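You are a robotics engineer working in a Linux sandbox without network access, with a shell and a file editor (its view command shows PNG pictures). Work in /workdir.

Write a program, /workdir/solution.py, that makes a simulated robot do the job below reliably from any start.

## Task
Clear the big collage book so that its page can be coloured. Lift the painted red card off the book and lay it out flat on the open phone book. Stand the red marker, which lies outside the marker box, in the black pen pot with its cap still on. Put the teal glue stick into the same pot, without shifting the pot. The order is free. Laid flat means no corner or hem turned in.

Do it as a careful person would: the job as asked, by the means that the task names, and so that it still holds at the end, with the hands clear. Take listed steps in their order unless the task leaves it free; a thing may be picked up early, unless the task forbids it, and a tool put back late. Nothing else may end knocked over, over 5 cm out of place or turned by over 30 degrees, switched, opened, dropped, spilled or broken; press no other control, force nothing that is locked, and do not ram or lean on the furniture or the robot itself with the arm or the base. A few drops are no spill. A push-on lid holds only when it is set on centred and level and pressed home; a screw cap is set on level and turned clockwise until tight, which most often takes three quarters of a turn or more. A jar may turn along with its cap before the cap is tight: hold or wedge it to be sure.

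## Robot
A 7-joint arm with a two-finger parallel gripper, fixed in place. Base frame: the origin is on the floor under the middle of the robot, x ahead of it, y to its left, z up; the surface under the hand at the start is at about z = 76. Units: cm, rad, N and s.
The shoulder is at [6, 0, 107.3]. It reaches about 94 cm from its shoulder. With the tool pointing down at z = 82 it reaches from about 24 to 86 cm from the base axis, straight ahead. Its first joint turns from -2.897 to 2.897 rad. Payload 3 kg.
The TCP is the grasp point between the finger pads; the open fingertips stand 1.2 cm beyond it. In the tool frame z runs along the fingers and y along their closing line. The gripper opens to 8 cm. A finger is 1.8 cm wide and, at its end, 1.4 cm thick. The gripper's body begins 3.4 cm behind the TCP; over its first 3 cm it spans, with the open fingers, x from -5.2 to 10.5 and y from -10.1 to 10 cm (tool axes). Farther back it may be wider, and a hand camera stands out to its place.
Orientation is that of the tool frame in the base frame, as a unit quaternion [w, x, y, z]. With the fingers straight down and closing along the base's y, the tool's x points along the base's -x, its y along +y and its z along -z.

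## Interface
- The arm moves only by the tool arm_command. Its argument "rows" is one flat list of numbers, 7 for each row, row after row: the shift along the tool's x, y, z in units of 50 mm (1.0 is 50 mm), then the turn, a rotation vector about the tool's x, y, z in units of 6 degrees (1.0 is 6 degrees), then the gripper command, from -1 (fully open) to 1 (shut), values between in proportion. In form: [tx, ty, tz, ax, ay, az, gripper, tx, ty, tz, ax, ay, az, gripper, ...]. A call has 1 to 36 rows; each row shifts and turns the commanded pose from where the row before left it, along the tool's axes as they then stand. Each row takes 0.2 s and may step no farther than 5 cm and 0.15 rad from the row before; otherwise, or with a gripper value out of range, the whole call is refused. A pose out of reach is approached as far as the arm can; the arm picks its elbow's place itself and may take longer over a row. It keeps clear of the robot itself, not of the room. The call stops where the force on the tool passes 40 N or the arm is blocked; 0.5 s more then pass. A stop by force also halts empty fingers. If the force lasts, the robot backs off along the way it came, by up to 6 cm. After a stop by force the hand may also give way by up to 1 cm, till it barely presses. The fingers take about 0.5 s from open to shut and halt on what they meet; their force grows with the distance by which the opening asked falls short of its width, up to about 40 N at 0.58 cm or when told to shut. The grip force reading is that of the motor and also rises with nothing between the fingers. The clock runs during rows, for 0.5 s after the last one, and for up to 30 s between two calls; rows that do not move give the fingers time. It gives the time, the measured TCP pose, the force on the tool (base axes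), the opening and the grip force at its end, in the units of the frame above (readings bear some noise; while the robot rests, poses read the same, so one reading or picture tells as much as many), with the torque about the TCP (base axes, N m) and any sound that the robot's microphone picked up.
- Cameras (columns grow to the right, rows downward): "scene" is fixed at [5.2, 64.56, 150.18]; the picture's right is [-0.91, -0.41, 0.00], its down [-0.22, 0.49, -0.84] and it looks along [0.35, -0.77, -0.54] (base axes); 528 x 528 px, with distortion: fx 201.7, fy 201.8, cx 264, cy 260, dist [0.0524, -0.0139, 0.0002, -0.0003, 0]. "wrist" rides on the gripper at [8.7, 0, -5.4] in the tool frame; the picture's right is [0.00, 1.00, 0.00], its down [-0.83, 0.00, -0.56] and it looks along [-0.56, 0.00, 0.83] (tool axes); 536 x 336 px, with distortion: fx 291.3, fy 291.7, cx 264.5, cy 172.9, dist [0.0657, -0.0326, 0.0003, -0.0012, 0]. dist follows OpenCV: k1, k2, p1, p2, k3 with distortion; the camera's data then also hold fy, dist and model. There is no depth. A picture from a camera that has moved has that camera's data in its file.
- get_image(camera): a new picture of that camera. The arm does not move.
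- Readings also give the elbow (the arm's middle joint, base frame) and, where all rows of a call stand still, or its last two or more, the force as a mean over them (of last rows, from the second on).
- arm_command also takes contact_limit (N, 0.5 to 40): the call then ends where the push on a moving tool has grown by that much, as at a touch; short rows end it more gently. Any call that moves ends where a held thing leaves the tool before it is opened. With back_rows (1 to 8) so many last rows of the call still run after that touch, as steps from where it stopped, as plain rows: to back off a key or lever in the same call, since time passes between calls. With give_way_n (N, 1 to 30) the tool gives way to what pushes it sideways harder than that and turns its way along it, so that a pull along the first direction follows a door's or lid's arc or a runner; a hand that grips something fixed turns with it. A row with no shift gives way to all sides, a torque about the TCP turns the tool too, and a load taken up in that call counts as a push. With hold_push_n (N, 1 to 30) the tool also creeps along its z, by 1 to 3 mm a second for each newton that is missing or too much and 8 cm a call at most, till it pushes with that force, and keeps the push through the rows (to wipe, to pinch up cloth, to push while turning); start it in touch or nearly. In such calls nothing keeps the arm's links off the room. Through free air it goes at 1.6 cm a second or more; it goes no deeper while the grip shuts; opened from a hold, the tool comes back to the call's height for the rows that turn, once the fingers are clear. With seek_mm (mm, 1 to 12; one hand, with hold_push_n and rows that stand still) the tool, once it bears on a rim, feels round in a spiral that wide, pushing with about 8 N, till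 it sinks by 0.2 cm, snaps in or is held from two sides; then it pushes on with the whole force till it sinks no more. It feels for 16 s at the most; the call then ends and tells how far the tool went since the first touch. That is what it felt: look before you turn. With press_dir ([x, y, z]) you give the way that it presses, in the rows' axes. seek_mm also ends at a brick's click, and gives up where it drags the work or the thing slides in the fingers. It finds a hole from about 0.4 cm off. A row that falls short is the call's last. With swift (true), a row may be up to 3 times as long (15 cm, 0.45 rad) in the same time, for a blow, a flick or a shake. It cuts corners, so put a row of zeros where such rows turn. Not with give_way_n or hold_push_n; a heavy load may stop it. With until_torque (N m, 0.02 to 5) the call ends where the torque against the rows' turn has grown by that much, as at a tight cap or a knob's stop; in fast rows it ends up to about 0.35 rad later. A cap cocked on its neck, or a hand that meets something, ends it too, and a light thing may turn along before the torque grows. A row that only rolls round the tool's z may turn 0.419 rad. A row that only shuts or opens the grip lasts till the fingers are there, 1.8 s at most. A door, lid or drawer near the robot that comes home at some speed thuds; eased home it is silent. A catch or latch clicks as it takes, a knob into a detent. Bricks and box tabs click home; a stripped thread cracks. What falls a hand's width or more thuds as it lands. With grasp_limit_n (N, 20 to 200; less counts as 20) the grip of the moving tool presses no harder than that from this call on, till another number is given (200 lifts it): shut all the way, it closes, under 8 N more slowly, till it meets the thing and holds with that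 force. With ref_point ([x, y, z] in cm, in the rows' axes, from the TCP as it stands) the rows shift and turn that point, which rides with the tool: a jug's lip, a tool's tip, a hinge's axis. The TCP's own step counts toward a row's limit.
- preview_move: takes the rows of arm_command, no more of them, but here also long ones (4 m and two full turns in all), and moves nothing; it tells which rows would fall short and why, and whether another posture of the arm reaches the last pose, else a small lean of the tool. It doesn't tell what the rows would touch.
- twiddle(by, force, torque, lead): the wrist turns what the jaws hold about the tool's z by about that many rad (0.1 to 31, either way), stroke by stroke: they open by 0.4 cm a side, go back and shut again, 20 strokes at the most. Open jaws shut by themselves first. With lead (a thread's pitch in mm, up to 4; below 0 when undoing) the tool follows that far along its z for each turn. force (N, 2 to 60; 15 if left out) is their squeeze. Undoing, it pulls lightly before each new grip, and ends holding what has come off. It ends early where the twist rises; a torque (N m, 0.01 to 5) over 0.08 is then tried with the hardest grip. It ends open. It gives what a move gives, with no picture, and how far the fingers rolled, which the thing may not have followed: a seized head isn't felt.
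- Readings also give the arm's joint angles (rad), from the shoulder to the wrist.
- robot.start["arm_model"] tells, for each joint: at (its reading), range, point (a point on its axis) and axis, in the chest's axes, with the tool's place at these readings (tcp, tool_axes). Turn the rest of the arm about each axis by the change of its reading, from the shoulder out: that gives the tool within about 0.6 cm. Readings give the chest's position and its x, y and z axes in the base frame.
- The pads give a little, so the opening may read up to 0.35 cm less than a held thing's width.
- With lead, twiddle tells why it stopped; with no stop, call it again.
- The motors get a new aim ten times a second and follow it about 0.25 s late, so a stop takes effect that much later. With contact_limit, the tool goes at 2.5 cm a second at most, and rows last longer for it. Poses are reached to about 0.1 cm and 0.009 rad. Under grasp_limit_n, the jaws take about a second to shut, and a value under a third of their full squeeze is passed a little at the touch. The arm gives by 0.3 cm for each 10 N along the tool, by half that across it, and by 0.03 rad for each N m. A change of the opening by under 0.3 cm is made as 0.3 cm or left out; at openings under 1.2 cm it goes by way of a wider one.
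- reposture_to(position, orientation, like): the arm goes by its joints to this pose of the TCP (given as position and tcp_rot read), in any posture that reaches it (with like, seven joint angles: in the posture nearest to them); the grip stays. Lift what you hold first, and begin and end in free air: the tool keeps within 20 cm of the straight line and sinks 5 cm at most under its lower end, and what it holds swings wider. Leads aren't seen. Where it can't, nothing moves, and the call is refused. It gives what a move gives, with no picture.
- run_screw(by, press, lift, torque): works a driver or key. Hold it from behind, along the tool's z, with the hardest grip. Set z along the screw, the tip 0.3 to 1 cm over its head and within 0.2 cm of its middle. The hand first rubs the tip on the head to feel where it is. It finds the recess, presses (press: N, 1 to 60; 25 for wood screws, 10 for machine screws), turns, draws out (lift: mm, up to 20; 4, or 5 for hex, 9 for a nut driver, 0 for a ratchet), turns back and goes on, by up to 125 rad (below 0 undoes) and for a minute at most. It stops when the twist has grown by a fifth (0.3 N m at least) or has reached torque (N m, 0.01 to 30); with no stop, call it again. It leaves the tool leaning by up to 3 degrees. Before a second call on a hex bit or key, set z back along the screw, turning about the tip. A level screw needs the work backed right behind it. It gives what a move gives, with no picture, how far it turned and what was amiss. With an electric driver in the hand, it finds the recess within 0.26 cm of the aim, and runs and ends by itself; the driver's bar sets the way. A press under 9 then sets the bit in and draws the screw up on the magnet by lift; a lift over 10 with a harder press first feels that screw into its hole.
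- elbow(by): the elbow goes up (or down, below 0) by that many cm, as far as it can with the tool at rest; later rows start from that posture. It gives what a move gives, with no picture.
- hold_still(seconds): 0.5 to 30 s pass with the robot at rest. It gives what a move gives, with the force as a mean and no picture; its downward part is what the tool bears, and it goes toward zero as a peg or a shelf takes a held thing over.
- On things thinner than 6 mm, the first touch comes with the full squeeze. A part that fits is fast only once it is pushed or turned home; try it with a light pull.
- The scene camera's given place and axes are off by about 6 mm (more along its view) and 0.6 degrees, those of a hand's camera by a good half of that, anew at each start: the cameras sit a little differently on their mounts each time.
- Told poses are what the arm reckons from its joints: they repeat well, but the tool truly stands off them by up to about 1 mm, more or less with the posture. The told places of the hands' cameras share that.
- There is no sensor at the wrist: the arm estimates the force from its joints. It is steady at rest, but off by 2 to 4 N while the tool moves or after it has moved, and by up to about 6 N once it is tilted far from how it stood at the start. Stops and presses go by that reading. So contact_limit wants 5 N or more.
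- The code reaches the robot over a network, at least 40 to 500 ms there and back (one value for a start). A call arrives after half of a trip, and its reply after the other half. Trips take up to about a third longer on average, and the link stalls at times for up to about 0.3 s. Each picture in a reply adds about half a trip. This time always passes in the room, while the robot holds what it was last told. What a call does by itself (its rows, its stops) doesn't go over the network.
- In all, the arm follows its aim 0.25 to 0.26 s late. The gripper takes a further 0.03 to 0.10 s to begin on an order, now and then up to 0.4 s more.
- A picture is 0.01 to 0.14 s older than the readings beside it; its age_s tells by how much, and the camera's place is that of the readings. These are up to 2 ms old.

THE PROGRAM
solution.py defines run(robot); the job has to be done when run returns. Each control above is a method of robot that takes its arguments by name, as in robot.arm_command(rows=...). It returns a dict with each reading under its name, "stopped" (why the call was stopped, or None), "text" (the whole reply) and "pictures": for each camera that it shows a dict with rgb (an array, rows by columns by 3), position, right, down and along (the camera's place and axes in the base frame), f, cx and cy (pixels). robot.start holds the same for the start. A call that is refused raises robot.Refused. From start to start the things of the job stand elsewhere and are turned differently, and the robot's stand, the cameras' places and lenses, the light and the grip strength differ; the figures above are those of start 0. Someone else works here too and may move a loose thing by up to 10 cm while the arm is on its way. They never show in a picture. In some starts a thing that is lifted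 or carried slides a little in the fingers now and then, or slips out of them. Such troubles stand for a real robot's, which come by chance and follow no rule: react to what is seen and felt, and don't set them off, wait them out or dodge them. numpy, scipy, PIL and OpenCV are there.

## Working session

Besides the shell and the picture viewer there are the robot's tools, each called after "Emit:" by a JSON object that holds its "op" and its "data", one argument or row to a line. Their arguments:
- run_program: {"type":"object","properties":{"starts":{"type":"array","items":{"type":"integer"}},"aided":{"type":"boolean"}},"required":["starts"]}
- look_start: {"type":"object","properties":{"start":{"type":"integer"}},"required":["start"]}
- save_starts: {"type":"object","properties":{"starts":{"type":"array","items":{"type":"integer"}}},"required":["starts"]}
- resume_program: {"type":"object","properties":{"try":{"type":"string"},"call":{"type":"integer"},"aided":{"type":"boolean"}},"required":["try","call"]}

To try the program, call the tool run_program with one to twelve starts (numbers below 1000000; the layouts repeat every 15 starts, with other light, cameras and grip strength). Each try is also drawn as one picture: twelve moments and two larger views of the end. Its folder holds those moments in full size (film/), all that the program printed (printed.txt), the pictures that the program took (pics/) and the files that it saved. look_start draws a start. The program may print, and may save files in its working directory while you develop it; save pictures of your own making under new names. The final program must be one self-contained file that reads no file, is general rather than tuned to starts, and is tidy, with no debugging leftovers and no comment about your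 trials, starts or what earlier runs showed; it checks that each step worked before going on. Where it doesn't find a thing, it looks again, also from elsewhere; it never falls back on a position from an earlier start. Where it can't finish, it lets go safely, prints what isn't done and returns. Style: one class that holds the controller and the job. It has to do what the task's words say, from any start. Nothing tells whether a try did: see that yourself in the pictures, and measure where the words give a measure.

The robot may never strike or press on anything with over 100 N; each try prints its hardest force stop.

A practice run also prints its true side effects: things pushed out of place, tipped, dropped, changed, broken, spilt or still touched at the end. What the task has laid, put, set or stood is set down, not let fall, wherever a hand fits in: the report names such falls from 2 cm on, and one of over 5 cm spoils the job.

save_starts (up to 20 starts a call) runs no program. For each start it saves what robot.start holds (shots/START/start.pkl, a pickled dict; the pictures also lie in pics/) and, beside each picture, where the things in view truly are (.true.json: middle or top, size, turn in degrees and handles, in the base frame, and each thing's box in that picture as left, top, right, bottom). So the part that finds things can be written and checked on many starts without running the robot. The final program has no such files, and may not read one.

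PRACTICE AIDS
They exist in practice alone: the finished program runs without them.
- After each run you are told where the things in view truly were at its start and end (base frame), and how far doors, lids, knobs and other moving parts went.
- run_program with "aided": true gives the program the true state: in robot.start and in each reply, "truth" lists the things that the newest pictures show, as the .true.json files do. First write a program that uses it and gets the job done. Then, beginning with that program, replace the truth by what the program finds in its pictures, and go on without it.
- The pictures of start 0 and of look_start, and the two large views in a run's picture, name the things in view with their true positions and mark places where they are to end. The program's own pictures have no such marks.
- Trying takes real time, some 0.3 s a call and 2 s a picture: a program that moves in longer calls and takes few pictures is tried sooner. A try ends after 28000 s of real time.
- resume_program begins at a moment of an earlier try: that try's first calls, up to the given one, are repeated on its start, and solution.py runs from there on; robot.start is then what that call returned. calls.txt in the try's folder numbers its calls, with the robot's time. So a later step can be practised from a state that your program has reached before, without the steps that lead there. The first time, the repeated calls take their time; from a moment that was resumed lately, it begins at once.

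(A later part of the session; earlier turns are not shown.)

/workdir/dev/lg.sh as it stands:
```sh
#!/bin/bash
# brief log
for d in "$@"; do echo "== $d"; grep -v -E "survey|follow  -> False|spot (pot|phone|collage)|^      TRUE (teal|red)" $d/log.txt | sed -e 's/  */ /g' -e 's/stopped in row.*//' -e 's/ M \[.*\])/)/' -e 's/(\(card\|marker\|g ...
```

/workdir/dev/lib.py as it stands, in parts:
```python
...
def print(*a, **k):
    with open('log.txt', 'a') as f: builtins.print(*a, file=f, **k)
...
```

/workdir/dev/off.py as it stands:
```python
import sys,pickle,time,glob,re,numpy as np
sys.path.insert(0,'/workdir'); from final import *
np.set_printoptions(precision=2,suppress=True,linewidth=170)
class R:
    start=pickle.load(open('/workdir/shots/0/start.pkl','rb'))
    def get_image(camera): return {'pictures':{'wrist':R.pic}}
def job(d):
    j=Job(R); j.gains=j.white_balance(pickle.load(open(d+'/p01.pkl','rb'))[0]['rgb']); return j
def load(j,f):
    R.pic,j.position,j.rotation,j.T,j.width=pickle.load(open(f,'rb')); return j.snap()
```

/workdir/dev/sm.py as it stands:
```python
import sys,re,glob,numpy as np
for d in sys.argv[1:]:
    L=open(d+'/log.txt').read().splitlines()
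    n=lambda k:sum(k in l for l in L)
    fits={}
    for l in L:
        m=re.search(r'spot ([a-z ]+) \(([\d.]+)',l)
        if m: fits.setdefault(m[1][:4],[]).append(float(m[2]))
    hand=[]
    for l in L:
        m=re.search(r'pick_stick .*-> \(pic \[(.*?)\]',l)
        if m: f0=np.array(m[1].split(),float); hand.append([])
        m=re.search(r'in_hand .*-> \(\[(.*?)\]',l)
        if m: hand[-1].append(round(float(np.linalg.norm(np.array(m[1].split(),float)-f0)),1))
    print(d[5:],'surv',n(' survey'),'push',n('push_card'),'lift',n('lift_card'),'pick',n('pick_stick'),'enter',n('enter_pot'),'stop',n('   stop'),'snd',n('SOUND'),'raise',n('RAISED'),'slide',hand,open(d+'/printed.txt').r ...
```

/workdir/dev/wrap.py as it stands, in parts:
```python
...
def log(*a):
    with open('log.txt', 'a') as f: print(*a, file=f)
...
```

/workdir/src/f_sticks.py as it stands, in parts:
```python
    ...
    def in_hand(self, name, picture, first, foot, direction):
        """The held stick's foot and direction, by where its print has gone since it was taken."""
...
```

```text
truly, at the start (base frame, cm): painted red card middle [70.0, 23.2, 78.2], its own corners [[62.8, 33.1, 78.1], [63.0, 13.1, 78.1], [77.2, 13.3, 78.1], [77.0, 33.3, 78.1]], 100% lying open; open phone book top [70.1, -0.4, 77.0], turned -90.0 degrees; red marker middle [46.9, 40.0, 76.9], turned -87.0 degrees; pot top [32.3, 12.5, 76.4], turned -88.0 degrees; teal glue stick middle [88.6, 8.8, 77.3], turned 153.0 degrees; pen pot middle [32.3, 12.5, 80.9], turned -88.0 degrees; cap of the green marker middle [57.6, 35.9, 79.0], turned -179.0 degrees; cap of the blue marker middle [59.4, 36.0, 79.0], turned 0.0 degrees; cap of the orange marker middle [61.2, 36.0, 79.0], turned 1.0 degrees; cap of the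 red marker middle [52.0, 40.0, 77.1], turned -87.0 degrees; tuck flap of the marker box middle [66.0, 31.2, 78.8], turned to 94.0 degrees (shut 0.0, open 90.0); cap of the purple marker middle [63.2, 36.0, 79.0], turned -179.0 degrees; lid of the marker box middle [66.0, 32.9, 78.4], turned to 74.0 degrees (shut 0.0, open 180.0); cap of the brown marker middle [65.0, 36.1, 79.0], turned 0.0 degrees; green marker middle [57.5, 41.0, 78.9], turned -179.0 degrees
truly, at the end (base frame, cm): painted red card middle [70.1, -0.9, 77.1], its own corners [[80.1, 6.1, 77.0], [60.1, 6.3, 77.0], [60.0, -7.8, 77.0], [80.0, -8.1, 77.0]], 100% lying open; open phone book top [70.1, -0.4, 77.0], turned -90.0 degrees; red marker middle [31.1, 14.1, 82.9], turned -127.0 degrees; pot top [32.3, 12.5, 76.4], turned -88.0 degrees; pen pot middle [32.3, 12.5, 80.9], turned -88.0 degrees; striped paper tape middle [64.5, -12.7, 76.7], turned -90.0 degrees; top page of the phone book middle [70.1, -0.4, 77.0], its own corners [[56.4, 9.1, 77.0], [56.1, -9.6, 77.0], [83.8, -9.9, 77.0], [84.1, 8.7, 77.0]], 100% lying open; old phone book middle [70.5, 0.5, 77.0], turned -90.0 degrees; blue paper tape middle [81.0, -17.0, 76.7], turned -90.0 degrees; stapler arm middle [83.9, -30.0, 79.7], turned to -0.0 degrees (shut 0.0, open 7.0); green cutting mat middle [74.8, 20.0, 76.1], turned -90.0 degrees; quilt page of the glue book middle [70.6, 23.7, 78.1], turned to -0.0 degrees (shut 0.0, open 180.0); second page of the glue book middle [70.6, 23.7, 78.0], turned to -0.0 degrees (shut 0.0, open 180.0); third page of the glue book middle [70.6, 23.7, 77.9], turned to -0.0 degrees (shut 0.0, open 180.0); big glue book middle [71.3, 23.7, 77.1], turned -90.0 degrees; wine-red stapler middle [84.0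, -30.0, 77.8], turned -90.0 degrees
truly, parts that move: tuck flap of the marker box turns from 0 (shut) to 90 (open) degrees: 94 at the start, 94 to 94 on the way, 94 at the end; lid of the marker box turns from 0 (shut) to 180 (open) degrees: 74 at the start, 74 to 74.1 on the way, 74.1 at the end; quilt page of the glue book turns from 0 (shut) to 180 (open) degrees: -0 at the start, -0 to -0 on the way, -0 at the end; second page of the glue book turns from 0 (shut) to 180 (open) degrees: -0 at the start, -0 to -0 on the way, -0 at the end; third page of the glue book turns from 0 (shut) to 180 (open) degrees: -0 at the start, -0 to -0 on the way, -0 at the end; knob of the teal glue stick turns from 0 (shut) to 720 (open) degrees: 180 at the start, 180 to 180 on the way, 180 at the end; stapler arm turns from 0 (shut) to 7 (open) degrees: -0 at the start, -0 to -0 on the way, -0 at the end; knob of the plum glue stick turns from 0 (shut) to 720 (open) degrees: 180 at the start, 180 to 180 on the way, 180 at the end

start 76: the program ran to its end; ended at 372 s after 222 calls; force stops 0; side effects: none; picture: runs/024_start76/film.png
truly, at the start (base frame, cm): painted red card middle [65.0, 38.2, 78.2], its own corners [[57.9, 48.1, 78.1], [58.0, 28.1, 78.1], [72.2, 28.3, 78.1], [72.0, 48.2, 78.1]], 100% lying open; open phone book top [65.1, 14.6, 77.0], turned -90.0 degrees; red marker middle [42.0, 55.0, 76.9], turned -87.0 degrees; pot top [36.4, 29.1, 76.4], turned -146.0 degrees; teal glue stick middle [83.6, 23.8, 77.3], turned 153.0 degrees; pen pot middle [36.4, 29.1, 80.9], turned -146.0 degrees
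truly, at the end (base frame, cm): painted red card middle [64.6, 14.6, 77.1], its own corners [[75.3, 20.5, 77.0], [55.5, 22.7, 77.0], [53.8, 8.7, 77.0], [73.7, 6.4, 77.0]], 100% lying open; open phone book top [65.1, 14.6, 77.0], turned -90.0 degrees; red marker middle [36.6, 27.9, 82.9], turned 83.0 degrees; pot top [36.4, 29.1, 76.4], turned -146.0 degrees; teal glue stick middle [30.2, 35.1, 77.0], turned 141.0 degrees; pen pot middle [36.4, 29.1, 80.9], turned -146.0 degrees; top page of the phone book middle [65.1, 14.6, 77.0], its own corners [[51.4, 24.0, 77.0], [51.1, 5.4, 77.0], [78.8, 5.1, 77.0], [79.1, 23.7, 77.0]], 100% lying open; old phone book middle [65.5, 15.5, 77.0], turned -90.0 degrees; cap of the red marker middle [36.6, 27.9, 88.0], turned 83.0 degrees; quilt page of the glue book middle [65.6, 38.7, 78.1], turned to -0.0 degrees (shut 0.0, open 180.0); second page of the glue book middle [65.6, 38.7, 78.0], turned to -0.0 degrees (shut 0.0, open 180.0); third page of the glue book middle [65.6, 38.7, 77.9], turned to -0.0 degrees (shut 0.0, open 180.0); striped paper tape middle [59.5, 2.3, 76.7], turned -90.0 degrees; green cutting mat middle [69.8, 35.0, 76.1], turned -90.0 degrees; big glue book middle [66.3, 38.7, 77.1], turned -90.0 degrees; tuck flap of the marker box middle [61.0, 46.2, 78.8], turned to 94.0 degrees (shut 0.0, open 90.0)
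truly, parts that move: quilt page of the glue book turns from 0 (shut) to 180 (open) degrees: -0 at the start, -0 to -0 on the way, -0 at the end; second page of the glue book turns from 0 (shut) to 180 (open) degrees: -0 at the start, -0 to -0 on the way, -0 at the end; third page of the glue book turns from 0 (shut) to 180 (open) degrees: -0 at the start, -0 to -0 on the way, -0 at the end; tuck flap of the marker box turns from 0 (shut) to 90 (open) degrees: 94 at the start, 94 to 94 on the way, 94 at the end; lid of the marker box turns from 0 (shut) to 180 (open) degrees: 74 at the start, 74 to 74.1 on the way, 74.1 at the end; knob of the teal glue stick turns from 0 (shut) to 720 (open) degrees: 180 at the start, 180 to 180 on the way, 180 at the end; knob of the plum glue stick turns from 0 (shut) to 720 (open) degrees: 180 at the start, 180 to 180 on the way, 180 at the end; stapler arm turns from 0 (shut) to 7 (open) degrees: -0 at the start, -0 to -0 on the way, -0 at the end
Not done: the glue stick is not in the pot; there is no room to take the glue stick.

start 77: the program ran to its end; ended at 254 s after 142 calls; force stops 0; side effects: none; picture: runs/024_start77/film.png
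truly, at the start (base frame, cm): painted red card middle [65.0, 33.2, 78.2], its own corners [[57.8, 43.1, 78.1], [58.0, 23.1, 78.1], [72.2, 23.3, 78.1], [72.0, 43.3, 78.1]], 100% lying open; open phone book top [65.1, 9.6, 77.0], turned -90.0 degrees; red marker middle [41.9, 50.0, 76.9], turned -87.0 degrees; teal glue stick middle [83.6, 18.8, 77.3], turned 153.0 degrees; pen pot middle [27.3, 40.0, 80.9], turned -16.0 degrees; top page of the phone book middle [65.1, 9.6, 77.0], its own corners [[51.4, 19.1, 77.0], [51.1, 0.4, 77.0], [78.8, 0.1, 77.0], [79.1, 18.7, 77.0]], 100% lying open; old phone book middle [65.5, 10.5, 77.0], turned -90.0 degrees; striped paper tape middle [59.5, -2.7, 76.7], turned -90.0 degrees; torn snippet of cream paper middle [66.9, 2.6, 77.0], its own corners [[66.2, 3.4, 77.0], [66.0, 2.3, 77.0], [67.6, 1.9, 77.0], [67.9, 3.0, 77.0]], 100% lying open; quilt page of the glue book middle [65.7, 33.7, 78.1], turned to -0.0 degrees (shut 0.0, open 180.0); second page of the glue book middle [65.7, 33.7, 78.0], turned to -0.0 degrees (shut 0.0, open 180.0); third page of the glue book middle [65.7, 33.7, 77.9], turned to -0.0 degrees (shut 0.0, open 180.0); cap of the green marker middle [52.6, 45.9, 79.0], turned -179.0 degrees; big glue book middle [66.3, 33.7, 77.1], turned -90.0 degrees; cap of the blue marker middle [54.4, 46.0, 79.0], turned 0.0 degrees; tuck flap of the marker box middle [61.0, 41.2, 78.8], turned to 94.0 degrees (shut 0.0, open 90.0)
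truly, at the end (base frame, cm): painted red card middle [64.8, 9.3, 77.1], its own corners [[75.1, 16.0, 77.0], [55.1, 16.7, 77.0], [54.6, 2.6, 77.0], [74.6, 1.8, 77.0]], 100% lying open; open phone book top [65.1, 9.6, 77.0], turned -90.0 degrees; red marker middle [26.2, 38.6, 82.7], turned -99.0 degrees; teal glue stick middle [28.0, 39.6, 80.9], turned 111.0 degrees; pen pot middle [27.3, 40.0, 80.9], turned -16.0 degrees; top page of the phone book middle [65.1, 9.6, 77.0], its own corners [[51.4, 19.1, 77.0], [51.1, 0.4, 77.0], [78.8, 0.1, 77.0], [79.1, 18.7, 77.0]], 100% lying open; old phone book middle [65.5, 10.5, 77.0], turned -90.0 degrees; quilt page of the glue book middle [65.6, 33.7, 78.1], turned to -0.0 degrees (shut 0.0, open 180.0); second page of the glue book middle [65.6, 33.7, 78.0], turned to -0.0 degrees (shut 0.0, open 180.0); third page of the glue book middle [65.6, 33.7, 77.9], turned to -0.0 degrees (shut 0.0, open 180.0); green cutting mat middle [69.8, 30.0, 76.1], turned -90.0 degrees; striped paper tape middle [59.5, -2.7, 76.7], turned -90.0 degrees; big glue book middle [66.3, 33.7, 77.1], turned -90.0 degrees; tuck flap of the marker box middle [61.0, 41.2, 78.8], turned to 94.0 degrees (shut 0.0, open 90.0); blue paper tape middle [76.0, -7.0, 76.7], turned -90.0 degrees; lid of the marker box middle [61.0, 42.9, 78.4], turned to 74.1 degrees (shut 0.0, open 180.0)
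truly, parts that move: quilt page of the glue book turns from 0 (shut) to 180 (open) degrees: -0 at the start, -0 to -0 on the way, -0 at the end; second page of the glue book turns from 0 (shut) to 180 (open) degrees: -0 at the start, -0 to -0 on the way, -0 at the end; third page of the glue book turns from 0 (shut) to 180 (open) degrees: -0 at the start, -0 to -0 on the way, -0 at the end; tuck flap of the marker box turns from 0 (shut) to 90 (open) degrees: 94 at the start, 94 to 94 on the way, 94 at the end; lid of the marker box turns from 0 (shut) to 180 (open) degrees: 74 at the start, 74 to 74.1 on the way, 74.1 at the end; knob of the teal glue stick turns from 0 (shut) to 720 (open) degrees: 180 at the start, 180 to 182 on the way, 182 at the end; knob of the plum glue stick turns from 0 (shut) to 720 (open) degrees: 180 at the start, 180 to 180 on the way, 180 at the end

start 78: the program ran to its end; ended at 281 s after 177 calls; force stops 0; side effects: none; picture: runs/024_start78/film.png
truly, at the start (base frame, cm): painted red card middle [65.0, 33.2, 78.2], its own corners [[57.8, 43.1, 78.1], [58.0, 23.1, 78.1], [72.2, 23.3, 78.1], [72.0, 43.3, 78.1]], 100% lying open; open phone book top [65.1, 9.6, 77.0], turned -90.0 degrees; red marker middle [41.9, 50.0, 76.9], turned -87.0 degrees; teal glue stick middle [83.6, 18.8, 77.3], turned 153.0 degrees; pen pot middle [31.1, 18.4, 80.9], turned 54.0 degrees; striped paper tape middle [59.5, -2.7, 76.7], turned -90.0 degrees; top page of the phone book middle [65.1, 9.6, 77.0], its own corners [[51.4, 19.1, 77.0], [51.1, 0.4, 77.0], [78.8, 0.1, 77.0], [79.1, 18.7, 77.0]], 100% lying open; torn snippet of cream paper middle [66.9, 2.6, 77.0], its own corners [[66.2, 3.4, 77.0],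 [66.0, 2.3, 77.0], [67.6, 1.9, 77.0], [67.9, 3.0, 77.0]], 100% lying open; old phone book middle [65.5, 10.5, 77.0], turned -90.0 degrees
truly, at the end (base frame, cm): painted red card middle [64.9, 9.2, 77.1], its own corners [[75.1, 16.1, 77.0], [55.1, 16.5, 77.0], [54.8, 2.4, 77.0], [74.8, 1.9, 77.0]], 100% lying open; open phone book top [65.1, 9.6, 77.0], turned -90.0 degrees; red marker middle [29.8, 19.9, 82.9], turned -128.0 degrees; teal glue stick middle [31.1, 18.4, 80.9], turned 139.0 degrees; pen pot middle [31.1, 18.4, 80.9], turned 54.0 degrees; top page of the phone book middle [65.1, 9.6, 77.0], its own corners [[51.4, 19.1, 77.0], [51.1, 0.4, 77.0], [78.8, 0.1, 77.0], [79.1, 18.7, 77.0]], 100% lying open; old phone book middle [65.5, 10.5, 77.0], turned -90.0 degrees; quilt page of the glue book middle [65.6, 33.7, 78.1], turned to -0.0 degrees (shut 0.0, open 180.0); second page of the glue book middle [65.6, 33.7, 78.0], turned to -0.0 degrees (shut 0.0, open 180.0); third page of the glue book middle [65.6, 33.7, 77.9], turned to -0.0 degrees (shut 0.0, open 180.0); striped paper tape middle [59.5, -2.7, 76.7], turned -90.0 degrees; green cutting mat middle [69.8, 30.0, 76.1], turned -90.0 degrees; big glue book middle [66.3, 33.7, 77.1], turned -90.0 degrees; cap of the red marker middle [29.8, 19.9, 88.0], turned -128.0 degrees; tuck flap of the marker box middle [61.0, 41.2, 78.8], turned to 94.0 degrees (shut 0.0, open 90.0); knob of the teal glue stick middle [31.1, 18.4, 84.6], turned to 180.3 degrees (shut 0.0, open 720.0)
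truly, parts that move: quilt page of the glue book turns from 0 (shut) to 180 (open) degrees: -0 at the start, -0 to -0 on the way, -0 at the end; second page of the glue book turns from 0 (shut) to 180 (open) degrees: -0 at the start, -0 to -0 on the way, -0 at the end; third page of the glue book turns from 0 (shut) to 180 (open) degrees: -0 at the start, -0 to -0 on the way, -0 at the end; tuck flap of the marker box turns from 0 (shut) to 90 (open) degrees: 94 at the start, 94 to 94 on the way, 94 at the end; lid of the marker box turns from 0 (shut) to 180 (open) degrees: 74 at the start, 74 to 74.1 on the way, 74.1 at the end; knob of the teal glue stick turns from 0 (shut) to 720 (open) degrees: 180 at the start, 180 to 180.3 on the way, 180.3 at the end; knob of the plum glue stick turns from 0 (shut) to 720 (open) degrees: 180 at the start, 180 to 180 on the way, 180 at the end

start 79: the program ran to its end; ended at 257 s after 139 calls; force stops 0; side effects: none; picture: runs/024_start79/film.png
truly, at the start (base frame, cm): painted red card middle [65.0, 48.2, 78.2], its own corners [[57.9, 58.1, 78.1], [58.0, 38.1, 78.1], [72.2, 38.3, 78.1], [72.0, 58.2, 78.1]], 100% lying open; open phone book top [65.1, 24.6, 77.0], turned -90.0 degrees; red marker middle [42.0, 65.0, 76.9], turned -87.0 degrees; pot top [28.1, 29.7, 76.4], turned 25.0 degrees; teal glue stick middle [83.6, 33.8, 77.3], turned 153.0 degrees; pen pot middle [28.1, 29.7, 80.9], turned 25.0 degrees; cap of the green marker middle [52.6, 60.9, 79.0], turned -179.0 degrees; cap of the blue marker middle [54.4, 61.0, 79.0], turned 0.0 degrees
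truly, at the end (base frame, cm): painted red card middle [64.9, 24.2, 77.1], its own corners [[74.9, 31.4, 77.0], [54.9, 31.3, 77.0], [54.9, 17.1, 77.0], [74.9, 17.2, 77.0]], 100% lying open; open phone book top [65.1, 24.6, 77.0], turned -90.0 degrees; red marker middle [26.9, 28.8, 82.6], turned 165.0 degrees; teal glue stick middle [27.6, 30.5, 80.9], turned 109.0 degrees; pen pot middle [28.1, 29.7, 80.9], turned 25.0 degrees; top page of the phone book middle [65.1, 24.6, 77.0], its own corners [[51.4, 34.0, 77.0], [51.1, 15.4, 77.0], [78.8, 15.1, 77.0], [79.1, 33.7, 77.0]], 100% lying open; old phone book middle [65.5, 25.5, 77.0], turned -90.0 degrees; striped paper tape middle [59.5, 12.3, 76.7], turned -90.0 degrees; quilt page of the glue book middle [65.6, 48.7, 78.1], turned to -0.0 degrees (shut 0.0, open 180.0); second page of the glue book middle [65.6, 48.7, 78.0], turned to -0.0 degrees (shut 0.0, open 180.0); third page of the glue book middle [65.6, 48.7, 77.9], turned to -0.0 degrees (shut 0.0, open 180.0); green cutting mat middle [69.8, 45.0, 76.1], turned -90.0 degrees; big glue book middle [66.3, 48.7, 77.1], turned -90.0 degrees; blue paper tape middle [76.0, 8.0, 76.7], turned -90.0 degrees; tuck flap of the marker box middle [61.0, 56.2, 78.8], turned to 94.0 degrees (shut 0.0, open 90.0); knob of the teal glue stick middle [27.6, 30.5, 84.6], turned to 180.0 degrees (shut 0.0, open 720.0)
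truly, parts that move: tuck flap of the marker box turns from 0 (shut) to 90 (open) degrees: 94 at the start, 94 to 94 on the way, 94 at the end; quilt page of the glue book turns from 0 (shut) to 180 (open) degrees: -0 at the start, -0 to -0 on the way, -0 at the end; second page of the glue book turns from 0 (shut) to 180 (open) degrees: -0 at the start, -0 to -0 on the way, -0 at the end; third page of the glue book turns from 0 (shut) to 180 (open) degrees: -0 at the start, -0 to -0 on the way, -0 at the end; lid of the marker box turns from 0 (shut) to 180 (open) degrees: 74 at the start, 74 to 74.1 on the way, 74.1 at the end; knob of the teal glue stick turns from 0 (shut) to 720 (open) degrees: 180 at the start, 180 to 180 on the way, 180 at the end; knob of the plum glue stick turns from 0 (shut) to 720 (open) degrees: 180 at the start, 180 to 180 on the way, 180 at the end

start 80: the program ran to its end; ended at 249 s after 138 calls; force stops 0; side effects: none; picture: runs/024_start80/film.png
truly, at the start (base frame, cm): painted red card middle [65.0, 38.2, 78.2], its own corners [[57.8, 48.1, 78.1], [58.0, 28.1, 78.1], [72.2, 28.3, 78.1], [72.0, 48.3, 78.1]], 100% lying open; open phone book top [65.1, 14.6, 77.0], turned -90.0 degrees; red marker middle [41.9, 55.0, 76.9], turned -87.0 degrees; teal glue stick middle [83.6, 23.8, 77.3], turned 153.0 degrees; pen pot middle [36.9, 39.6, 80.9], turned -145.0 degrees; striped paper tape middle [59.5, 2.3, 76.7], turned -90.0 degrees
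truly, at the end (base frame, cm): painted red card middle [65.1, 14.2, 77.1], its own corners [[74.7, 22.0, 77.0], [54.7, 20.7, 77.0], [55.6, 6.5, 77.0], [75.6, 7.8, 77.0]], 100% lying open; open phone book top [65.1, 14.6, 77.0], turned -90.0 degrees; red marker middle [35.5, 38.9, 82.4], turned -115.0 degrees; teal glue stick middle [37.2, 39.0, 80.9], turned 109.0 degrees; pen pot middle [36.9, 39.6, 80.9], turned -145.0 degrees; top page of the phone book middle [65.1, 14.6, 77.0], its own corners [[51.4, 24.1, 77.0], [51.1, 5.4, 77.0], [78.8, 5.1, 77.0], [79.1, 23.7, 77.0]], 100% lying open; old phone book middle [65.5, 15.5, 77.0], turned -90.0 degrees; striped paper tape middle [59.5, 2.3, 76.7], turned -90.0 degrees; quilt page of the glue book middle [65.6, 38.7, 78.1], turned to -0.0 degrees (shut 0.0, open 180.0); second page of the glue book middle [65.6, 38.7, 78.0], turned to -0.0 degrees (shut 0.0, open 180.0); third page of the glue book middle [65.6, 38.7, 77.9], turned to -0.0 degrees (shut 0.0, open 180.0); green cutting mat middle [69.8, 35.0, 76.1], turned -90.0 degrees; big glue book middle [66.2, 38.7, 77.1], turned -90.0 degrees; cap of the red marker middle [35.8, 36.5, 86.9], turned -115.0 degrees; knob of the teal glue stick middle [37.3, 39.0, 84.6], turned to 180.1 degrees (shut 0.0, open 720.0); tuck flap of the marker box middle [61.0, 46.2, 78.8], turned to 94.0 degrees (shut 0.0, open 90.0)
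truly, parts that move: quilt page of the glue book turns from 0 (shut) to 180 (open) degrees: -0 at the start, -0 to -0 on the way, -0 at the end; second page of the glue book turns from 0 (shut) to 180 (open) degrees: -0 at the start, -0 to -0 on the way, -0 at the end; third page of the glue book turns from 0 (shut) to 180 (open) degrees: -0 at the start, -0 to -0 on the way, -0 at the end; tuck flap of the marker box turns from 0 (shut) to 90 (open) degrees: 94 at the start, 94 to 94 on the way, 94 at the end; lid of the marker box turns from 0 (shut) to 180 (open) degrees: 74 at the start, 74 to 74.1 on the way, 74.1 at the end; knob of the teal glue stick turns from 0 (shut) to 720 (open) degrees: 180 at the start, 180 to 180.1 on the way, 180.1 at the end; knob of the plum glue stick turns from 0 (shut) to 720 (open) degrees: 180 at the start, 180 to 180 on the way, 180 at the end

start 81: the program ran to its end; ended at 254 s after 142 calls; force stops 0; side effects: none; picture: runs/024_start81/film.png
truly, at the start (base frame, cm): painted red card middle [65.0, 38.2, 78.2], its own corners [[57.9, 48.1, 78.1], [58.0, 28.1, 78.1], [72.2, 28.3, 78.1], [72.0, 48.2, 78.1]], 100% lying open; open phone book top [65.1, 14.6, 77.0], turned -90.0 degrees; red marker middle [42.0, 55.0, 76.9], turned -87.0 degrees; pot top [35.4, 17.7, 76.4], turned 119.0 degrees; teal glue stick middle [83.6, 23.8, 77.3], turned 153.0 degrees; pen pot middle [35.4, 17.7, 80.9], turned 119.0 degrees; striped paper tape middle [59.5, 2.3, 76.7], turned -90.0 degrees; top page of the phone book middle [65.1, 14.6, 77.0], its own corners [[51.4, 24.0, 77.0], [51.1, 5.4, 77.0], [78.8, 5.1, 77.0], [79.1, 23.7, 77.0]], 100% lying open; old phone book middle [65.5, 15.5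, 77.0], turned -90.0 degrees; torn snippet of cream paper middle [66.9, 7.6, 77.0], its own corners [[66.2, 8.4, 77.0], [66.0, 7.3, 77.0], [67.6, 6.9, 77.0], [67.9, 8.0, 77.0]], 100% lying open
truly, at the end (base frame, cm): painted red card middle [64.7, 14.2, 77.1], its own corners [[74.9, 21.0, 77.0], [54.9, 21.6, 77.0], [54.5, 7.4, 77.0], [74.5, 6.8, 77.0]], 100% lying open; open phone book top [65.1, 14.6, 77.0], turned -90.0 degrees; red marker middle [34.7, 19.4, 82.9], turned -127.0 degrees; pot top [35.4, 17.7, 76.4], turned 119.0 degrees; teal glue stick middle [35.6, 17.3, 80.9], turned 108.0 degrees; pen pot middle [35.4, 17.7, 80.9], turned 119.0 degrees; top page of the phone book middle [65.1, 14.6, 77.0], its own corners [[51.4, 24.0, 77.0], [51.1, 5.4, 77.0], [78.8, 5.1, 77.0], [79.1, 23.7, 77.0]], 100% lying open; old phone book middle [65.5, 15.5, 77.0], turned -90.0 degrees; cap of the red marker middle [34.7, 19.4, 88.0], turned -127.0 degrees; quilt page of the glue book middle [65.6, 38.7, 78.1], turned to -0.0 degrees (shut 0.0, open 180.0); striped paper tape middle [59.5, 2.3, 76.7], turned -90.0 degrees; second page of the glue book middle [65.6, 38.7, 78.0], turned to -0.0 degrees (shut 0.0, open 180.0); third page of the glue book middle [65.6, 38.7, 77.9], turned to -0.0 degrees (shut 0.0, open 180.0); knob of the teal glue stick middle [35.6, 17.3, 84.6], turned to 180.5 degrees (shut 0.0, open 720.0); green cutting mat middle [69.8, 35.0, 76.1], turned -90.0 degrees; big glue book middle [66.3, 38.7, 77.1], turned -90.0 degrees
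truly, parts that move: quilt page of the glue book turns from 0 (shut) to 180 (open) degrees: -0 at the start, -0 to -0 on the way, -0 at the end; second page of the glue book turns from 0 (shut) to 180 (open) degrees: -0 at the start, -0 to -0 on the way, -0 at the end; third page of the glue book turns from 0 (shut) to 180 (open) degrees: -0 at the start, -0 to -0 on the way, -0 at the end; tuck flap of the marker box turns from 0 (shut) to 90 (open) degrees: 94 at the start, 94 to 94 on the way, 94 at the end; lid of the marker box turns from 0 (shut) to 180 (open) degrees: 74 at the start, 74 to 74.1 on the way, 74.1 at the end; knob of the teal glue stick turns from 0 (shut) to 720 (open) degrees: 180 at the start, 180 to 180.5 on the way, 180.5 at the end; knob of the plum glue stick turns from 0 (shut) to 720 (open) degrees: 180 at the start, 180 to 180 on the way, 180 at the end

start 82: the program ran to its end; ended at 236 s after 138 calls; force stops 0; side effects: none; picture: runs/024_start82/film.png
truly, at the start (base frame, cm): painted red card middle [65.0, 38.2, 78.2], its own corners [[57.9, 48.1, 78.1], [58.0, 28.1, 78.1], [72.2, 28.3, 78.1], [72.0, 48.2, 78.1]], 100% lying open; open phone book top [65.1, 14.6, 77.0], turned -90.0 degrees; red marker middle [42.0, 55.0, 76.9], turned -87.0 degrees; pot top [38.2, 45.7, 76.4], turned 68.0 degrees; teal glue stick middle [83.6, 23.8, 77.3], turned 153.0 degrees; pen pot middle [38.2, 45.7, 80.9], turned 68.0 degrees; striped paper tape middle [59.5, 2.3, 76.7], turned -90.0 degrees
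truly, at the end (base frame, cm): painted red card middle [65.0, 14.2, 77.1], its own corners [[75.1, 21.3, 77.0], [55.1, 21.3, 77.0], [55.0, 7.1, 77.0], [75.0, 7.1, 77.0]], 100% lying open; open phone book top [65.1, 14.6, 77.0], turned -90.0 degrees; red marker middle [40.0, 46.4, 82.9], turned 127.0 degrees; teal glue stick middle [37.8, 46.2, 80.7], turned 106.0 degrees; pen pot middle [38.2, 45.7, 80.9], turned 68.0 degrees; top page of the phone book middle [65.1, 14.6, 77.0], its own corners [[51.4, 24.0, 77.0], [51.1, 5.4, 77.0], [78.8, 5.1, 77.0], [79.1, 23.7, 77.0]], 100% lying open; old phone book middle [65.5, 15.5, 77.0], turned -90.0 degrees; striped paper tape middle [59.5, 2.3, 76.7], turned -90.0 degrees; quilt page of the glue book middle [65.6, 38.6, 78.1], turned to -0.0 degrees (shut 0.0, open 180.0); second page of the glue book middle [65.6, 38.6, 78.0], turned to -0.0 degrees (shut 0.0, open 180.0); third page of the glue book middle [65.6, 38.6, 77.9], turned to -0.0 degrees (shut 0.0, open 180.0); green cutting mat middle [69.8, 35.0, 76.1], turned -90.0 degrees; big glue book middle [66.3, 38.7, 77.1], turned -90.0 degrees; tuck flap of the marker box middle [61.0, 46.2, 78.8], turned to 94.0 degrees (shut 0.0, open 90.0); blue paper tape middle [76.0, -2.0, 76.7], turned -90.0 degrees; cap of the red marker middle [40.0, 46.4, 88.0], turned 127.0 degrees
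truly, parts that move: quilt page of the glue book turns from 0 (shut) to 180 (open) degrees: -0 at the start, -0 to -0 on the way, -0 at the end; second page of the glue book turns from 0 (shut) to 180 (open) degrees: -0 at the start, -0 to -0 on the way, -0 at the end; third page of the glue book turns from 0 (shut) to 180 (open) degrees: -0 at the start, -0 to -0 on the way, -0 at the end; tuck flap of the marker box turns from 0 (shut) to 90 (open) degrees: 94 at the start, 94 to 94 on the way, 94 at the end; lid of the marker box turns from 0 (shut) to 180 (open) degrees: 74 at the start, 74 to 74.1 on the way, 74.1 at the end; knob of the teal glue stick turns from 0 (shut) to 720 (open) degrees: 180 at the start, 180 to 180.1 on the way, 180.1 at the end; knob of the plum glue stick turns from 0 (shut) to 720 (open) degrees: 180 at the start, 180 to 180 on the way, 180 at the end

start 83: the program ran to its end; ended at 270 s after 140 calls; force stops 0; side effects: none; picture: runs/024_start83/film.png
truly, at the start (base frame, cm): painted red card middle [65.0, 38.2, 78.2], its own corners [[57.9, 48.1, 78.1], [58.0, 28.1, 78.1], [72.2, 28.3, 78.1], [72.0, 48.2, 78.1]], 100% lying open; open phone book top [65.1, 14.6, 77.0], turned -90.0 degrees; red marker middle [42.0, 55.0, 76.9], turned -87.0 degrees; pot top [41.1, 17.2, 76.4], turned -61.0 degrees; teal glue stick middle [83.6, 23.8, 77.3], turned 153.0 degrees; pen pot middle [41.1, 17.2, 80.9], turned -61.0 degrees; striped paper tape middle [59.5, 2.3, 76.7], turned -90.0 degrees; top page of the phone book middle [65.1, 14.6, 77.0], its own corners [[51.4, 24.0, 77.0], [51.1, 5.4, 77.0], [78.8, 5.1, 77.0], [79.1, 23.7, 77.0]], 100% lying open; old phone book middle [65.5, 15.5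, 77.0], turned -90.0 degrees
truly, at the end (base frame, cm): painted red card middle [65.2, 14.1, 77.1], its own corners [[75.4, 20.9, 77.0], [55.5, 21.4, 77.0], [55.1, 7.3, 77.0], [75.0, 6.7, 77.0]], 100% lying open; open phone book top [65.1, 14.6, 77.0], turned -90.0 degrees; red marker middle [40.9, 19.1, 82.9], turned -142.0 degrees; pot top [41.1, 17.2, 76.4], turned -61.0 degrees; teal glue stick middle [41.3, 16.1, 80.9], turned 81.0 degrees; pen pot middle [41.1, 17.2, 80.9], turned -61.0 degrees; cap of the red marker middle [40.9, 19.1, 88.0], turned -142.0 degrees; top page of the phone book middle [65.1, 14.6, 77.0], its own corners [[51.4, 24.0, 77.0], [51.1, 5.4, 77.0], [78.8, 5.1, 77.0], [79.1, 23.7, 77.0]], 100% lying open; old phone book middle [65.5, 15.5, 77.0], turned -90.0 degrees; knob of the teal glue stick middle [41.3, 16.1, 84.6], turned to 180.4 degrees (shut 0.0, open 720.0); striped paper tape middle [59.5, 2.3, 76.7], turned -90.0 degrees; quilt page of the glue book middle [65.6, 38.6, 78.1], turned to -0.0 degrees (shut 0.0, open 180.0); second page of the glue book middle [65.6, 38.6, 78.0], turned to -0.0 degrees (shut 0.0, open 180.0); third page of the glue book middle [65.6, 38.6, 77.9], turned to -0.0 degrees (shut 0.0, open 180.0); green cutting mat middle [69.8, 35.0, 76.1], turned -90.0 degrees; big glue book middle [66.3, 38.7, 77.1], turned -90.0 degrees
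truly, parts that move: quilt page of the glue book turns from 0 (shut) to 180 (open) degrees: -0 at the start, -0 to -0 on the way, -0 at the end; second page of the glue book turns from 0 (shut) to 180 (open) degrees: -0 at the start, -0 to -0 on the way, -0 at the end; third page of the glue book turns from 0 (shut) to 180 (open) degrees: -0 at the start, -0 to -0 on the way, -0 at the end; tuck flap of the marker box turns from 0 (shut) to 90 (open) degrees: 94 at the start, 94 to 94 on the way, 94 at the end; lid of the marker box turns from 0 (shut) to 180 (open) degrees: 74 at the start, 74 to 74.1 on the way, 74.1 at the end; knob of the teal glue stick turns from 0 (shut) to 720 (open) degrees: 180 at the start, 180 to 180.4 on the way, 180.4 at the end; knob of the plum glue stick turns from 0 (shut) to 720 (open) degrees: 180 at the start, 180 to 180 on the way, 180 at the end
```

```bash
cd /workdir; python3 dev/sm.py runs/024_*
```

```text
024_start66 surv 3 push 1 lift 1 pick 2 enter 2 stop 3 snd 0 raise 0 slide [[0.5, 0.5], [0.0, 0.3]] 
024_start70 surv 3 push 1 lift 1 pick 2 enter 2 stop 3 snd 0 raise 0 slide [[0.7, 1.4], [0.1, 0.0]] 
024_start74 surv 3 push 1 lift 1 pick 2 enter 2 stop 3 snd 0 raise 0 slide [[0.9, 0.8], [0.1, 0.0]] 
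024_start75 surv 3 push 1 lift 1 pick 2 enter 2 stop 3 snd 0 raise 0 slide [[0.3, 0.1], [0.2, 0.3]] 
024_start76 surv 5 push 1 lift 1 pick 7 enter 4 stop 6 snd 2 raise 12 slide [[], [0.2], [0.1, 0.0]] Not done: the glue stick is not in the pot; there is no room to take the glue stick.
024_start77 surv 3 push 1 lift 1 pick 2 enter 2 stop 4 snd 0 raise 0 slide [[0.1, 0.2], [0.1, 0.1]] 
024_start78 surv 3 push 4 lift 1 pick 2 enter 2 stop 3 snd 0 raise 0 slide [[0.1, 0.6], [0.2, 0.0]] 
024_start79 surv 3 push 1 lift 1 pick 2 enter 2 stop 3 snd 0 raise 0 slide [[0.8, 1.1], [0.2, 0.2]] 
024_start80 surv 3 push 1 lift 1 pick 2 enter 2 stop 3 snd 0 raise 0 slide [[0.8, 0.8], [0.3, 0.3]] 
024_start81 surv 3 push 1 lift 1 pick 2 enter 2 stop 3 snd 0 raise 0 slide [[0.3, 0.7], [0.1, 0.1]] 
024_start82 surv 3 push 1 lift 1 pick 2 enter 2 stop 3 snd 0 raise 0 slide [[0.5, 0.4], [0.2, 0.0]] 
024_start83 surv 3 push 1 lift 1 pick 2 enter 2 stop 3 snd 0 raise 0 slide [[0.1, 0.1], [0.1, 0.0]] 
```

```bash
cd /workdir; dev/lg.sh runs/024_start76 | sed -n '14,60p' | cut -c1-140; dev/lg.sh runs/024_start78 | sed -n '4,20p'; dev/lg.sh runs/024_start77 | grep stop
```

```text
126s c63 p13 card_is_laid () -> True 
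133s c67 p15 spot glue stick (0.87 [83.73 24.13 77.15] 63.50)
133s c67 p15 plan_grasp (glue stick) -> ((-2.30 1 42) 3.30 [ 0.29 1.09 -0.09 1.25 1.22 0.64 1.33]) 
142s c72 p16 refine glue stick -> (0.87 [83.54 24.03 77.15] 63.00) 
 stop 75 arm_command [82.59, 21.87, 77.81] [-3.8, -2.6, 0.4] 
 stop 80 arm_command [82.62, 21.82, 94.38] [-2.5, -3.5, -0.7] 
 SOUND 80 None
155s c80 p17 pick_stick (glue stick) -> (pic [ 4.5 -0. 4.94] [ 0.74 -0. 0.67]) ([82.62 21.82 94.38] 0.00)
160s c84 in_hand glue stick RAISED RuntimeError('the glue stick slipped out of the fingers')
160s c84 enter_pot (glue stick (pic [ 4.5 -0. 4.94] [ 0.74 -0. 0.67]) ()) RAISED RuntimeError('the glue stick slipped out of the f
172s c93 p21 glue_is_in () -> False 
178s c97 p23 spot glue stick (0.95 [87.66 11.94 77.15] 241.50)
180s c99 p24 spot glue stick (0.89 [87.86 12.03 77.15] 240.50)
180s c99 p24 plan_grasp (glue stick) -> ((0.80 -1 42) 4.20 [0.03 1.2 0.05 1.05 0.95 0.7 1.44]) 
190s c104 p25 refine glue stick -> (0.89 [87.68 11.88 77.15] 239.50) 
 stop 107 arm_command [87.36, 11.06, 77.83] [-3.8, -1.8, -0.8] 
203s c112 p26 pick_stick (glue stick) -> (pic [ 3.44 -0. 3.94] [ 0.74 -0. 0.67]) ([ 87.36 11.17 105.99] 1.86)
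207s c115 p27 in_hand glue stick -> ([3.26 0. 4.11] [ 0.73 -0. 0.68]) 
207s c115 p27 plan_release (glue stick [3.26 0. 4.11] [ 0.73 -0. 0.68] ()) -> (105 [36.13 29.62 85.89]) 
 stop 117 reposture_to [34.32, 40.08, 106.31] [-0.2, -0.9, 4.6] the held thing left the tool; the commanded pose is now the measur
 SOUND 117 None
211s c117 p27 travel ([36.13 29.62 97.69]) -> False ([ 34.32 40.08 106.31] 0.00)
211s c117 p27 enter_pot (glue stick (pic [ 3.44 -0. 3.94] [ 0.74 -0. 0.67]) (105)) -> False 
212s c119 in_hand glue stick RAISED RuntimeError('the glue stick slipped out of the fingers')
212s c119 enter_pot (glue stick (pic [ 3.44 -0. 3.94] [ 0.74 -0. 0.67]) (105)) RAISED RuntimeError('the glue stick slipped out of 
223s c128 p31 glue_is_in () -> False 
229s c132 p33 spot glue stick (0.42 [75.25 25. 77.15] -0.50)
246s c138 p36 spot glue stick (0.88 [30.18 35.19 77.15] 229.50)
246s c138 plan_grasp (glue stick) RAISED RuntimeError('there is no room to take the glue stick')
246s c138 pick_stick (glue stick) RAISED RuntimeError('there is no room to take the glue stick')
257s c146 p39 glue_is_in () -> False 
261s c150 p41 spot glue stick (0.89 [30.18 35.16 77.15] 229.50)
261s c150 plan_grasp (glue stick) RAISED RuntimeError('there is no room to take the glue stick')
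261s c150 pick_stick (glue stick) RAISED RuntimeError('there is no room to take the glue stick')
271s c158 p44 glue_is_in () -> False 
275s c162 p46 spot glue stick (0.89 [30.14 35.16 77.15] 229.50)
275s c162 plan_grasp (glue stick) RAISED RuntimeError('there is no room to take the glue stick')
275s c162 pick_stick (glue stick) RAISED RuntimeError('there is no room to take the glue stick')
286s c170 p49 glue_is_in () -> False 
290s c174 p51 spot glue stick (0.88 [30.17 35.16 77.15] 229.50)
290s c174 plan_grasp (glue stick) RAISED RuntimeError('there is no room to take the glue stick')
290s c174 pick_stick (glue stick) RAISED RuntimeError('there is no room to take the glue stick')
302s c182 p54 glue_is_in () -> False 
307s c186 p56 spot marker (0.93 [42.31 54.97 76.9 ] 179.50)
307s c186 p56 plan_grasp (marker) -> ((-3.80 1 11) 3.70 [0.85 0.87 0.07 1.52 0.13 0.87 0.82]) 
315s c191 p57 refine marker -> (0.85 [42.48 54.99 76.9 ] 178.50) 
 stop 194 arm_command [46.31, 55.01, 77.4] [-0.9, -0.4, 1.0] 
40s c23 p8 spot card (0.88 [64.92 33.3 78.2 ] 90.50)
46s c28 p9 refine card -> (0.85 [63.73 34.24 78.2 ] 85.50) 
46s c28 p9 push_card (180.50 9.94 4.97) -> None 
50s c32 p10 spot card (0.88 [64.99 33.32 78.2 ] 90.50)
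55s c37 p11 refine card -> (0.85 [63.8 34.21 78.2 ] 85.50) 
55s c37 p11 push_card (180.50 10.01 5.00) -> None 
59s c41 p12 spot card (0.88 [64.96 33.34 78.2 ] 90.50)
65s c46 p13 refine card -> (0.85 [63.76 34.18 78.2 ] 85.50) 
65s c46 p13 push_card (180.50 9.98 4.99) -> None 
69s c50 p14 spot card (0.88 [64.98 33.31 78.2 ] 90.50)
72s c54 p15 spot card (0.88 [64.95 33.33 78.2 ] 90.50)
72s c54 p15 card_is_laid () -> False 
78s c59 p16 refine card -> (0.85 [64.82 33.45 78.2 ] 91.50) 
 stop 61 arm_command [73.78, 34.47, 79.32] [-1.2, -1.7, 0.2] 
97s c68 p16 push_card (180.50 9.97 4.98) -> None 
99s c70 p17 spot card (0.88 [54.84 29.32 78.2 ] 90.50)
101s c72 p18 plan_scoop () -> (-0.00 0 False 0.50 14.20) 
 stop 30 arm_command [73.73, 34.51, 79.31] [-1.5, -0.8, 0.4] 
 stop 74 arm_command [82.36, 16.05, 77.79] [-0.9, 0.3, -0.8] 
 stop 112 arm_command [46.6, 49.83, 77.68] [0.0, -2.0, 1.0] 
 stop 125 arm_command [26.12, 40.29, 87.73] [0.0, 1.7, 5.3] 
```

```bash
cd /workdir; for d in runs/022_start5[1-9] runs/022_start6* runs/021_*; do echo -n "${d:10}: "; grep "TRUE teal.*in tool" $d/log.txt | sed 's/.*in tool//' | grep '\[' | head -4| tr -d '\n' | sed 's/  */ /g'; echo; done; python3 - <<'E'
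import cv2,pickle,numpy as np
fs=['024_start76/p17','024_start76/p26','024_start76/p27','023_start66/p17','024_start66/p17','023_start70/p17','023_start63/p17','024_start83/p17']
ims=[]
for f in fs:
    a=pickle.load(open('/workdir/runs/'+f+'.pkl','rb'))[0]['rgb'][220:,170:370,::-1]; a=cv2.resize(a,None,fx=1.9,fy=1.9,interpolation=cv2.INTER_CUBIC); cv2.putText(a,f,(4,14),0,0.45,(0,255,255),1); ims.append(a)
cv2.imwrite('/workdir/dev/m.png',np.vstack([np.hstack(ims[:4]),np.hstack(ims[4:])]))
E
```

```text
tart51:  [1.27 0.04 2.04] [ 1.33 -0. 2.05] [ 1.33 -0.01 2.12] [1.31 0.03 2.18]
tart52:  [1.42 0.04 2.39] [1.46 0.06 2.3 ] [1.44 0.08 2.42] [1.44 0.07 2.36]
tart53:  [ 1.13 -0. 1.99] [1.06 0. 2.05] [1.06 0.02 2.07] [ 1.09 -0.05 2. ]
tart54:  [1.22 0.05 2.31] [ 1.25 -0.02 2.27] [1.22 0.04 2.35] [1.2 0.02 2.27]
tart55:  [1.19 0.1 1.92] [1.15 0.05 1.98] [1.12 0.04 1.94] [1.1 0.02 1.93]
tart56:  [ 1.43 -0.02 2.13] [1.29 0.1 2. ] [1.3 0.06 2.05] [1.35 0.08 2.05]
tart57:  [ 1.16 -0.12 1.89] [1.19 0.1 1.94] [1.23 0.03 1.9 ] [1.18 0.02 1.91]
tart58:  [ 0.6 -0.01 1.68] [0.55 0.03 1.68] [0.58 0.03 1.7 ] [0.58 0.02 1.59]
tart59:  [ 1.5 -0.07 2.16] [ 1.57 -0.05 2.15] [1.56 0.03 2.12] [1.52 0. 2.19]
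tart60:  [ 1.68 -0.01 2.29] [ 1.73 -0.04 2.26] [ 1.76 -0. 2.29] [ 1.76 -0.02 2.25]
tart61:  [1.3 0.03 2.14] [1.36 0.03 2.11] [1.35 0. 2.08] [1.34 0.02 2.09]
tart19:  [1.35 0. 2.08] [ 1.39 -0. 2.06] [ 1.27 -0.04 2.14] [ 1.41 -0.01 2.28]
tart24:  [ 1.4 -0.02 2.28] [ 1.32 -0. 2.32] [ 1.37 -0.05 2.29] [1.37 0.01 2.31]
tart26:  [1.22 0.03 2.31] [1.27 0.08 2.5 ] [ 1.3 -0.01 2.43] [1.23 0.01 2.37]
tart27:  [ 1.39 -0.03 2.06] [1.34 0.04 2.04] [ 1.35 -0.02 2.1 ] [ 1.32 -0.03 2.06]
```

View /workdir/dev/m.png

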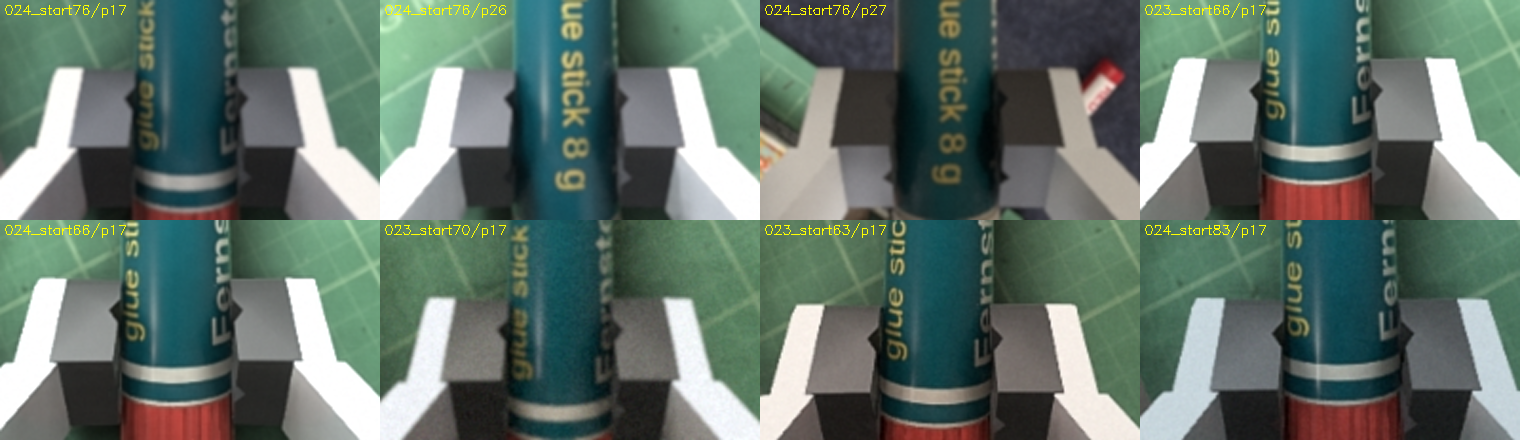

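```bash
cd /workdir; cat > dev/t12.py <<'E'
exec(open('/workdir/dev/off.py').read())
for d in sys.argv[1:]:
    j=job(d); T=open(d+'/log.txt').read()
    for l in T.splitlines():
        m=re.search(r'p(\d+) pick_stick \((glue stick)\) -> \((?:pic )?\[(.*?)\] \[(.*?)\]',l)
        if not m: continue
        n=int(m[1]); name=m[2]; foot=np.array(m[3].split(),float); di=np.array(m[4].split(),float); di/=np.linalg.norm(di)
        j.camera_error=np.array(re.search(r'calibrate.*\[(.*)\]',T)[1].split(),float)
        first=load(j,f'{d}/p{n:02d}.pkl'); s=f'{d[5:]} w{j.width:.2f} z{j.position[2]:.2f}'
        for k in (1,2):
            p=load(j,f'{d}/p{n+k:02d}.pkl')
            try: f,w=j.in_hand(name,p,first,foot,di)
            except RuntimeError as e: s+=' lost'; break
            c=f-4.35*w
            s+=f' | w{j.width:.2f} piv {np.degrees(np.arcsin(np.cross(w,di)[1])):3.0f} c {c[0]:.1f} {c[2]:.1f}'
            if 'teal glue stick' in j.T: t=j.rotation.T@(j.T['teal glue stick']['centre']-j.position); s+=f' T {t[0]:.1f} {t[2]:.1f}'
        print(s)
E
python3 dev/t12.py runs/022_start5[1-9] runs/022_start6* runs/024_* runs/023_start{63,66,70}
```

```text
022_start51 w4.21 z84.58 | w1.89 piv  24 c 0.9 3.5 T 1.3 2.0 | w1.89 piv  24 c 1.0 3.8 T 1.3 2.0
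022_start52 w4.15 z84.63 | w1.87 piv  24 c 1.1 4.1 T 1.4 2.4 | w1.87 piv  24 c 1.2 4.0 T 1.5 2.3
022_start53 w4.20 z84.67 | w1.85 piv  26 c 0.7 3.5 T 1.1 2.0 | w1.85 piv  25 c 0.7 3.6 T 1.1 2.1
022_start54 w4.15 z84.48 | w1.86 piv -28 c 3.3 1.2 T 1.2 2.3 lost
022_start55 w4.20 z84.49 | w1.84 piv  28 c 0.6 3.6 T 1.2 1.9 | w1.84 piv  35 c 0.3 4.1 T 1.2 2.0
022_start56 w4.19 z84.49 lost
022_start57 w4.20 z84.51 | w1.85 piv  26 c 0.7 3.5 T 1.2 1.9 | w1.85 piv  31 c 0.5 3.8 T 1.2 1.9
022_start58 w4.16 z84.50 lost
022_start59 w4.20 z84.63 | w1.86 piv  22 c 1.3 4.2 T 1.5 2.2 | w1.86 piv  21 c 1.3 4.1 T 1.6 2.2
022_start60 w4.22 z84.55 | w1.84 piv  20 c 1.3 4.1 T 1.7 2.3 | w1.84 piv  13 c 1.8 3.7 T 1.7 2.3
022_start61 w4.20 z84.64 | w1.85 piv  22 c 1.0 3.6 T 1.3 2.1 | w1.85 piv  25 c 0.9 3.9 T 1.4 2.1
024_start66 w1.86 z77.97 | w1.86 piv   5 c 1.1 2.1 | w1.86 piv   4 c 1.2 2.2
024_start70 w1.84 z77.86 | w1.84 piv   6 c 1.4 2.3 | w1.84 piv  11 c 1.1 2.5
024_start74 w1.84 z77.95 | w1.84 piv   7 c 0.9 2.2 | w1.84 piv   7 c 1.0 2.2
024_start75 w1.85 z77.96 | w1.85 piv   3 c 1.3 2.0 | w1.85 piv   1 c 1.4 2.0
024_start76 w1.86 z77.96 lost
024_start76 w1.86 z77.93 | w1.82 piv   1 c 0.1 1.1 lost
024_start77 w1.84 z77.88 | w1.84 piv  -1 c 1.5 2.0 | w1.84 piv  -1 c 1.5 2.0
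024_start78 w1.85 z77.93 | w1.85 piv   1 c 1.5 2.1 | w1.82 piv   4 c 1.5 2.4
024_start79 w1.85 z77.89 | w1.85 piv   8 c 1.2 2.1 | w1.85 piv  11 c 1.1 2.2
024_start80 w1.85 z78.00 | w1.85 piv   7 c 1.2 2.5 | w1.85 piv   7 c 1.2 2.4
024_start81 w1.88 z77.89 | w1.88 piv   2 c 1.2 2.0 | w1.85 piv   5 c 1.2 2.2
024_start82 w1.86 z77.87 | w1.86 piv   3 c 1.4 2.2 | w1.86 piv   3 c 1.4 2.3
024_start83 w1.87 z77.95 | w1.87 piv  -2 c 1.4 2.1 | w1.87 piv   1 c 1.4 2.2
023_start63 w1.84 z78.09 | w1.84 piv  11 c 0.9 2.4 | w1.84 piv  14 c 0.9 2.5
023_start66 w1.86 z78.00 lost
023_start66 w1.86 z77.70 | w1.86 piv   1 c 1.2 1.9 | w1.86 piv   2 c 1.4 2.2
023_start70 w1.84 z77.87 | w1.82 piv  27 c 0.3 2.7 | w1.82 piv  27 c 0.2 2.7
023_start70 w1.79 z78.56 | w1.79 piv   9 c 1.0 2.3 | w1.79 piv   9 c 1.0 2.3
```

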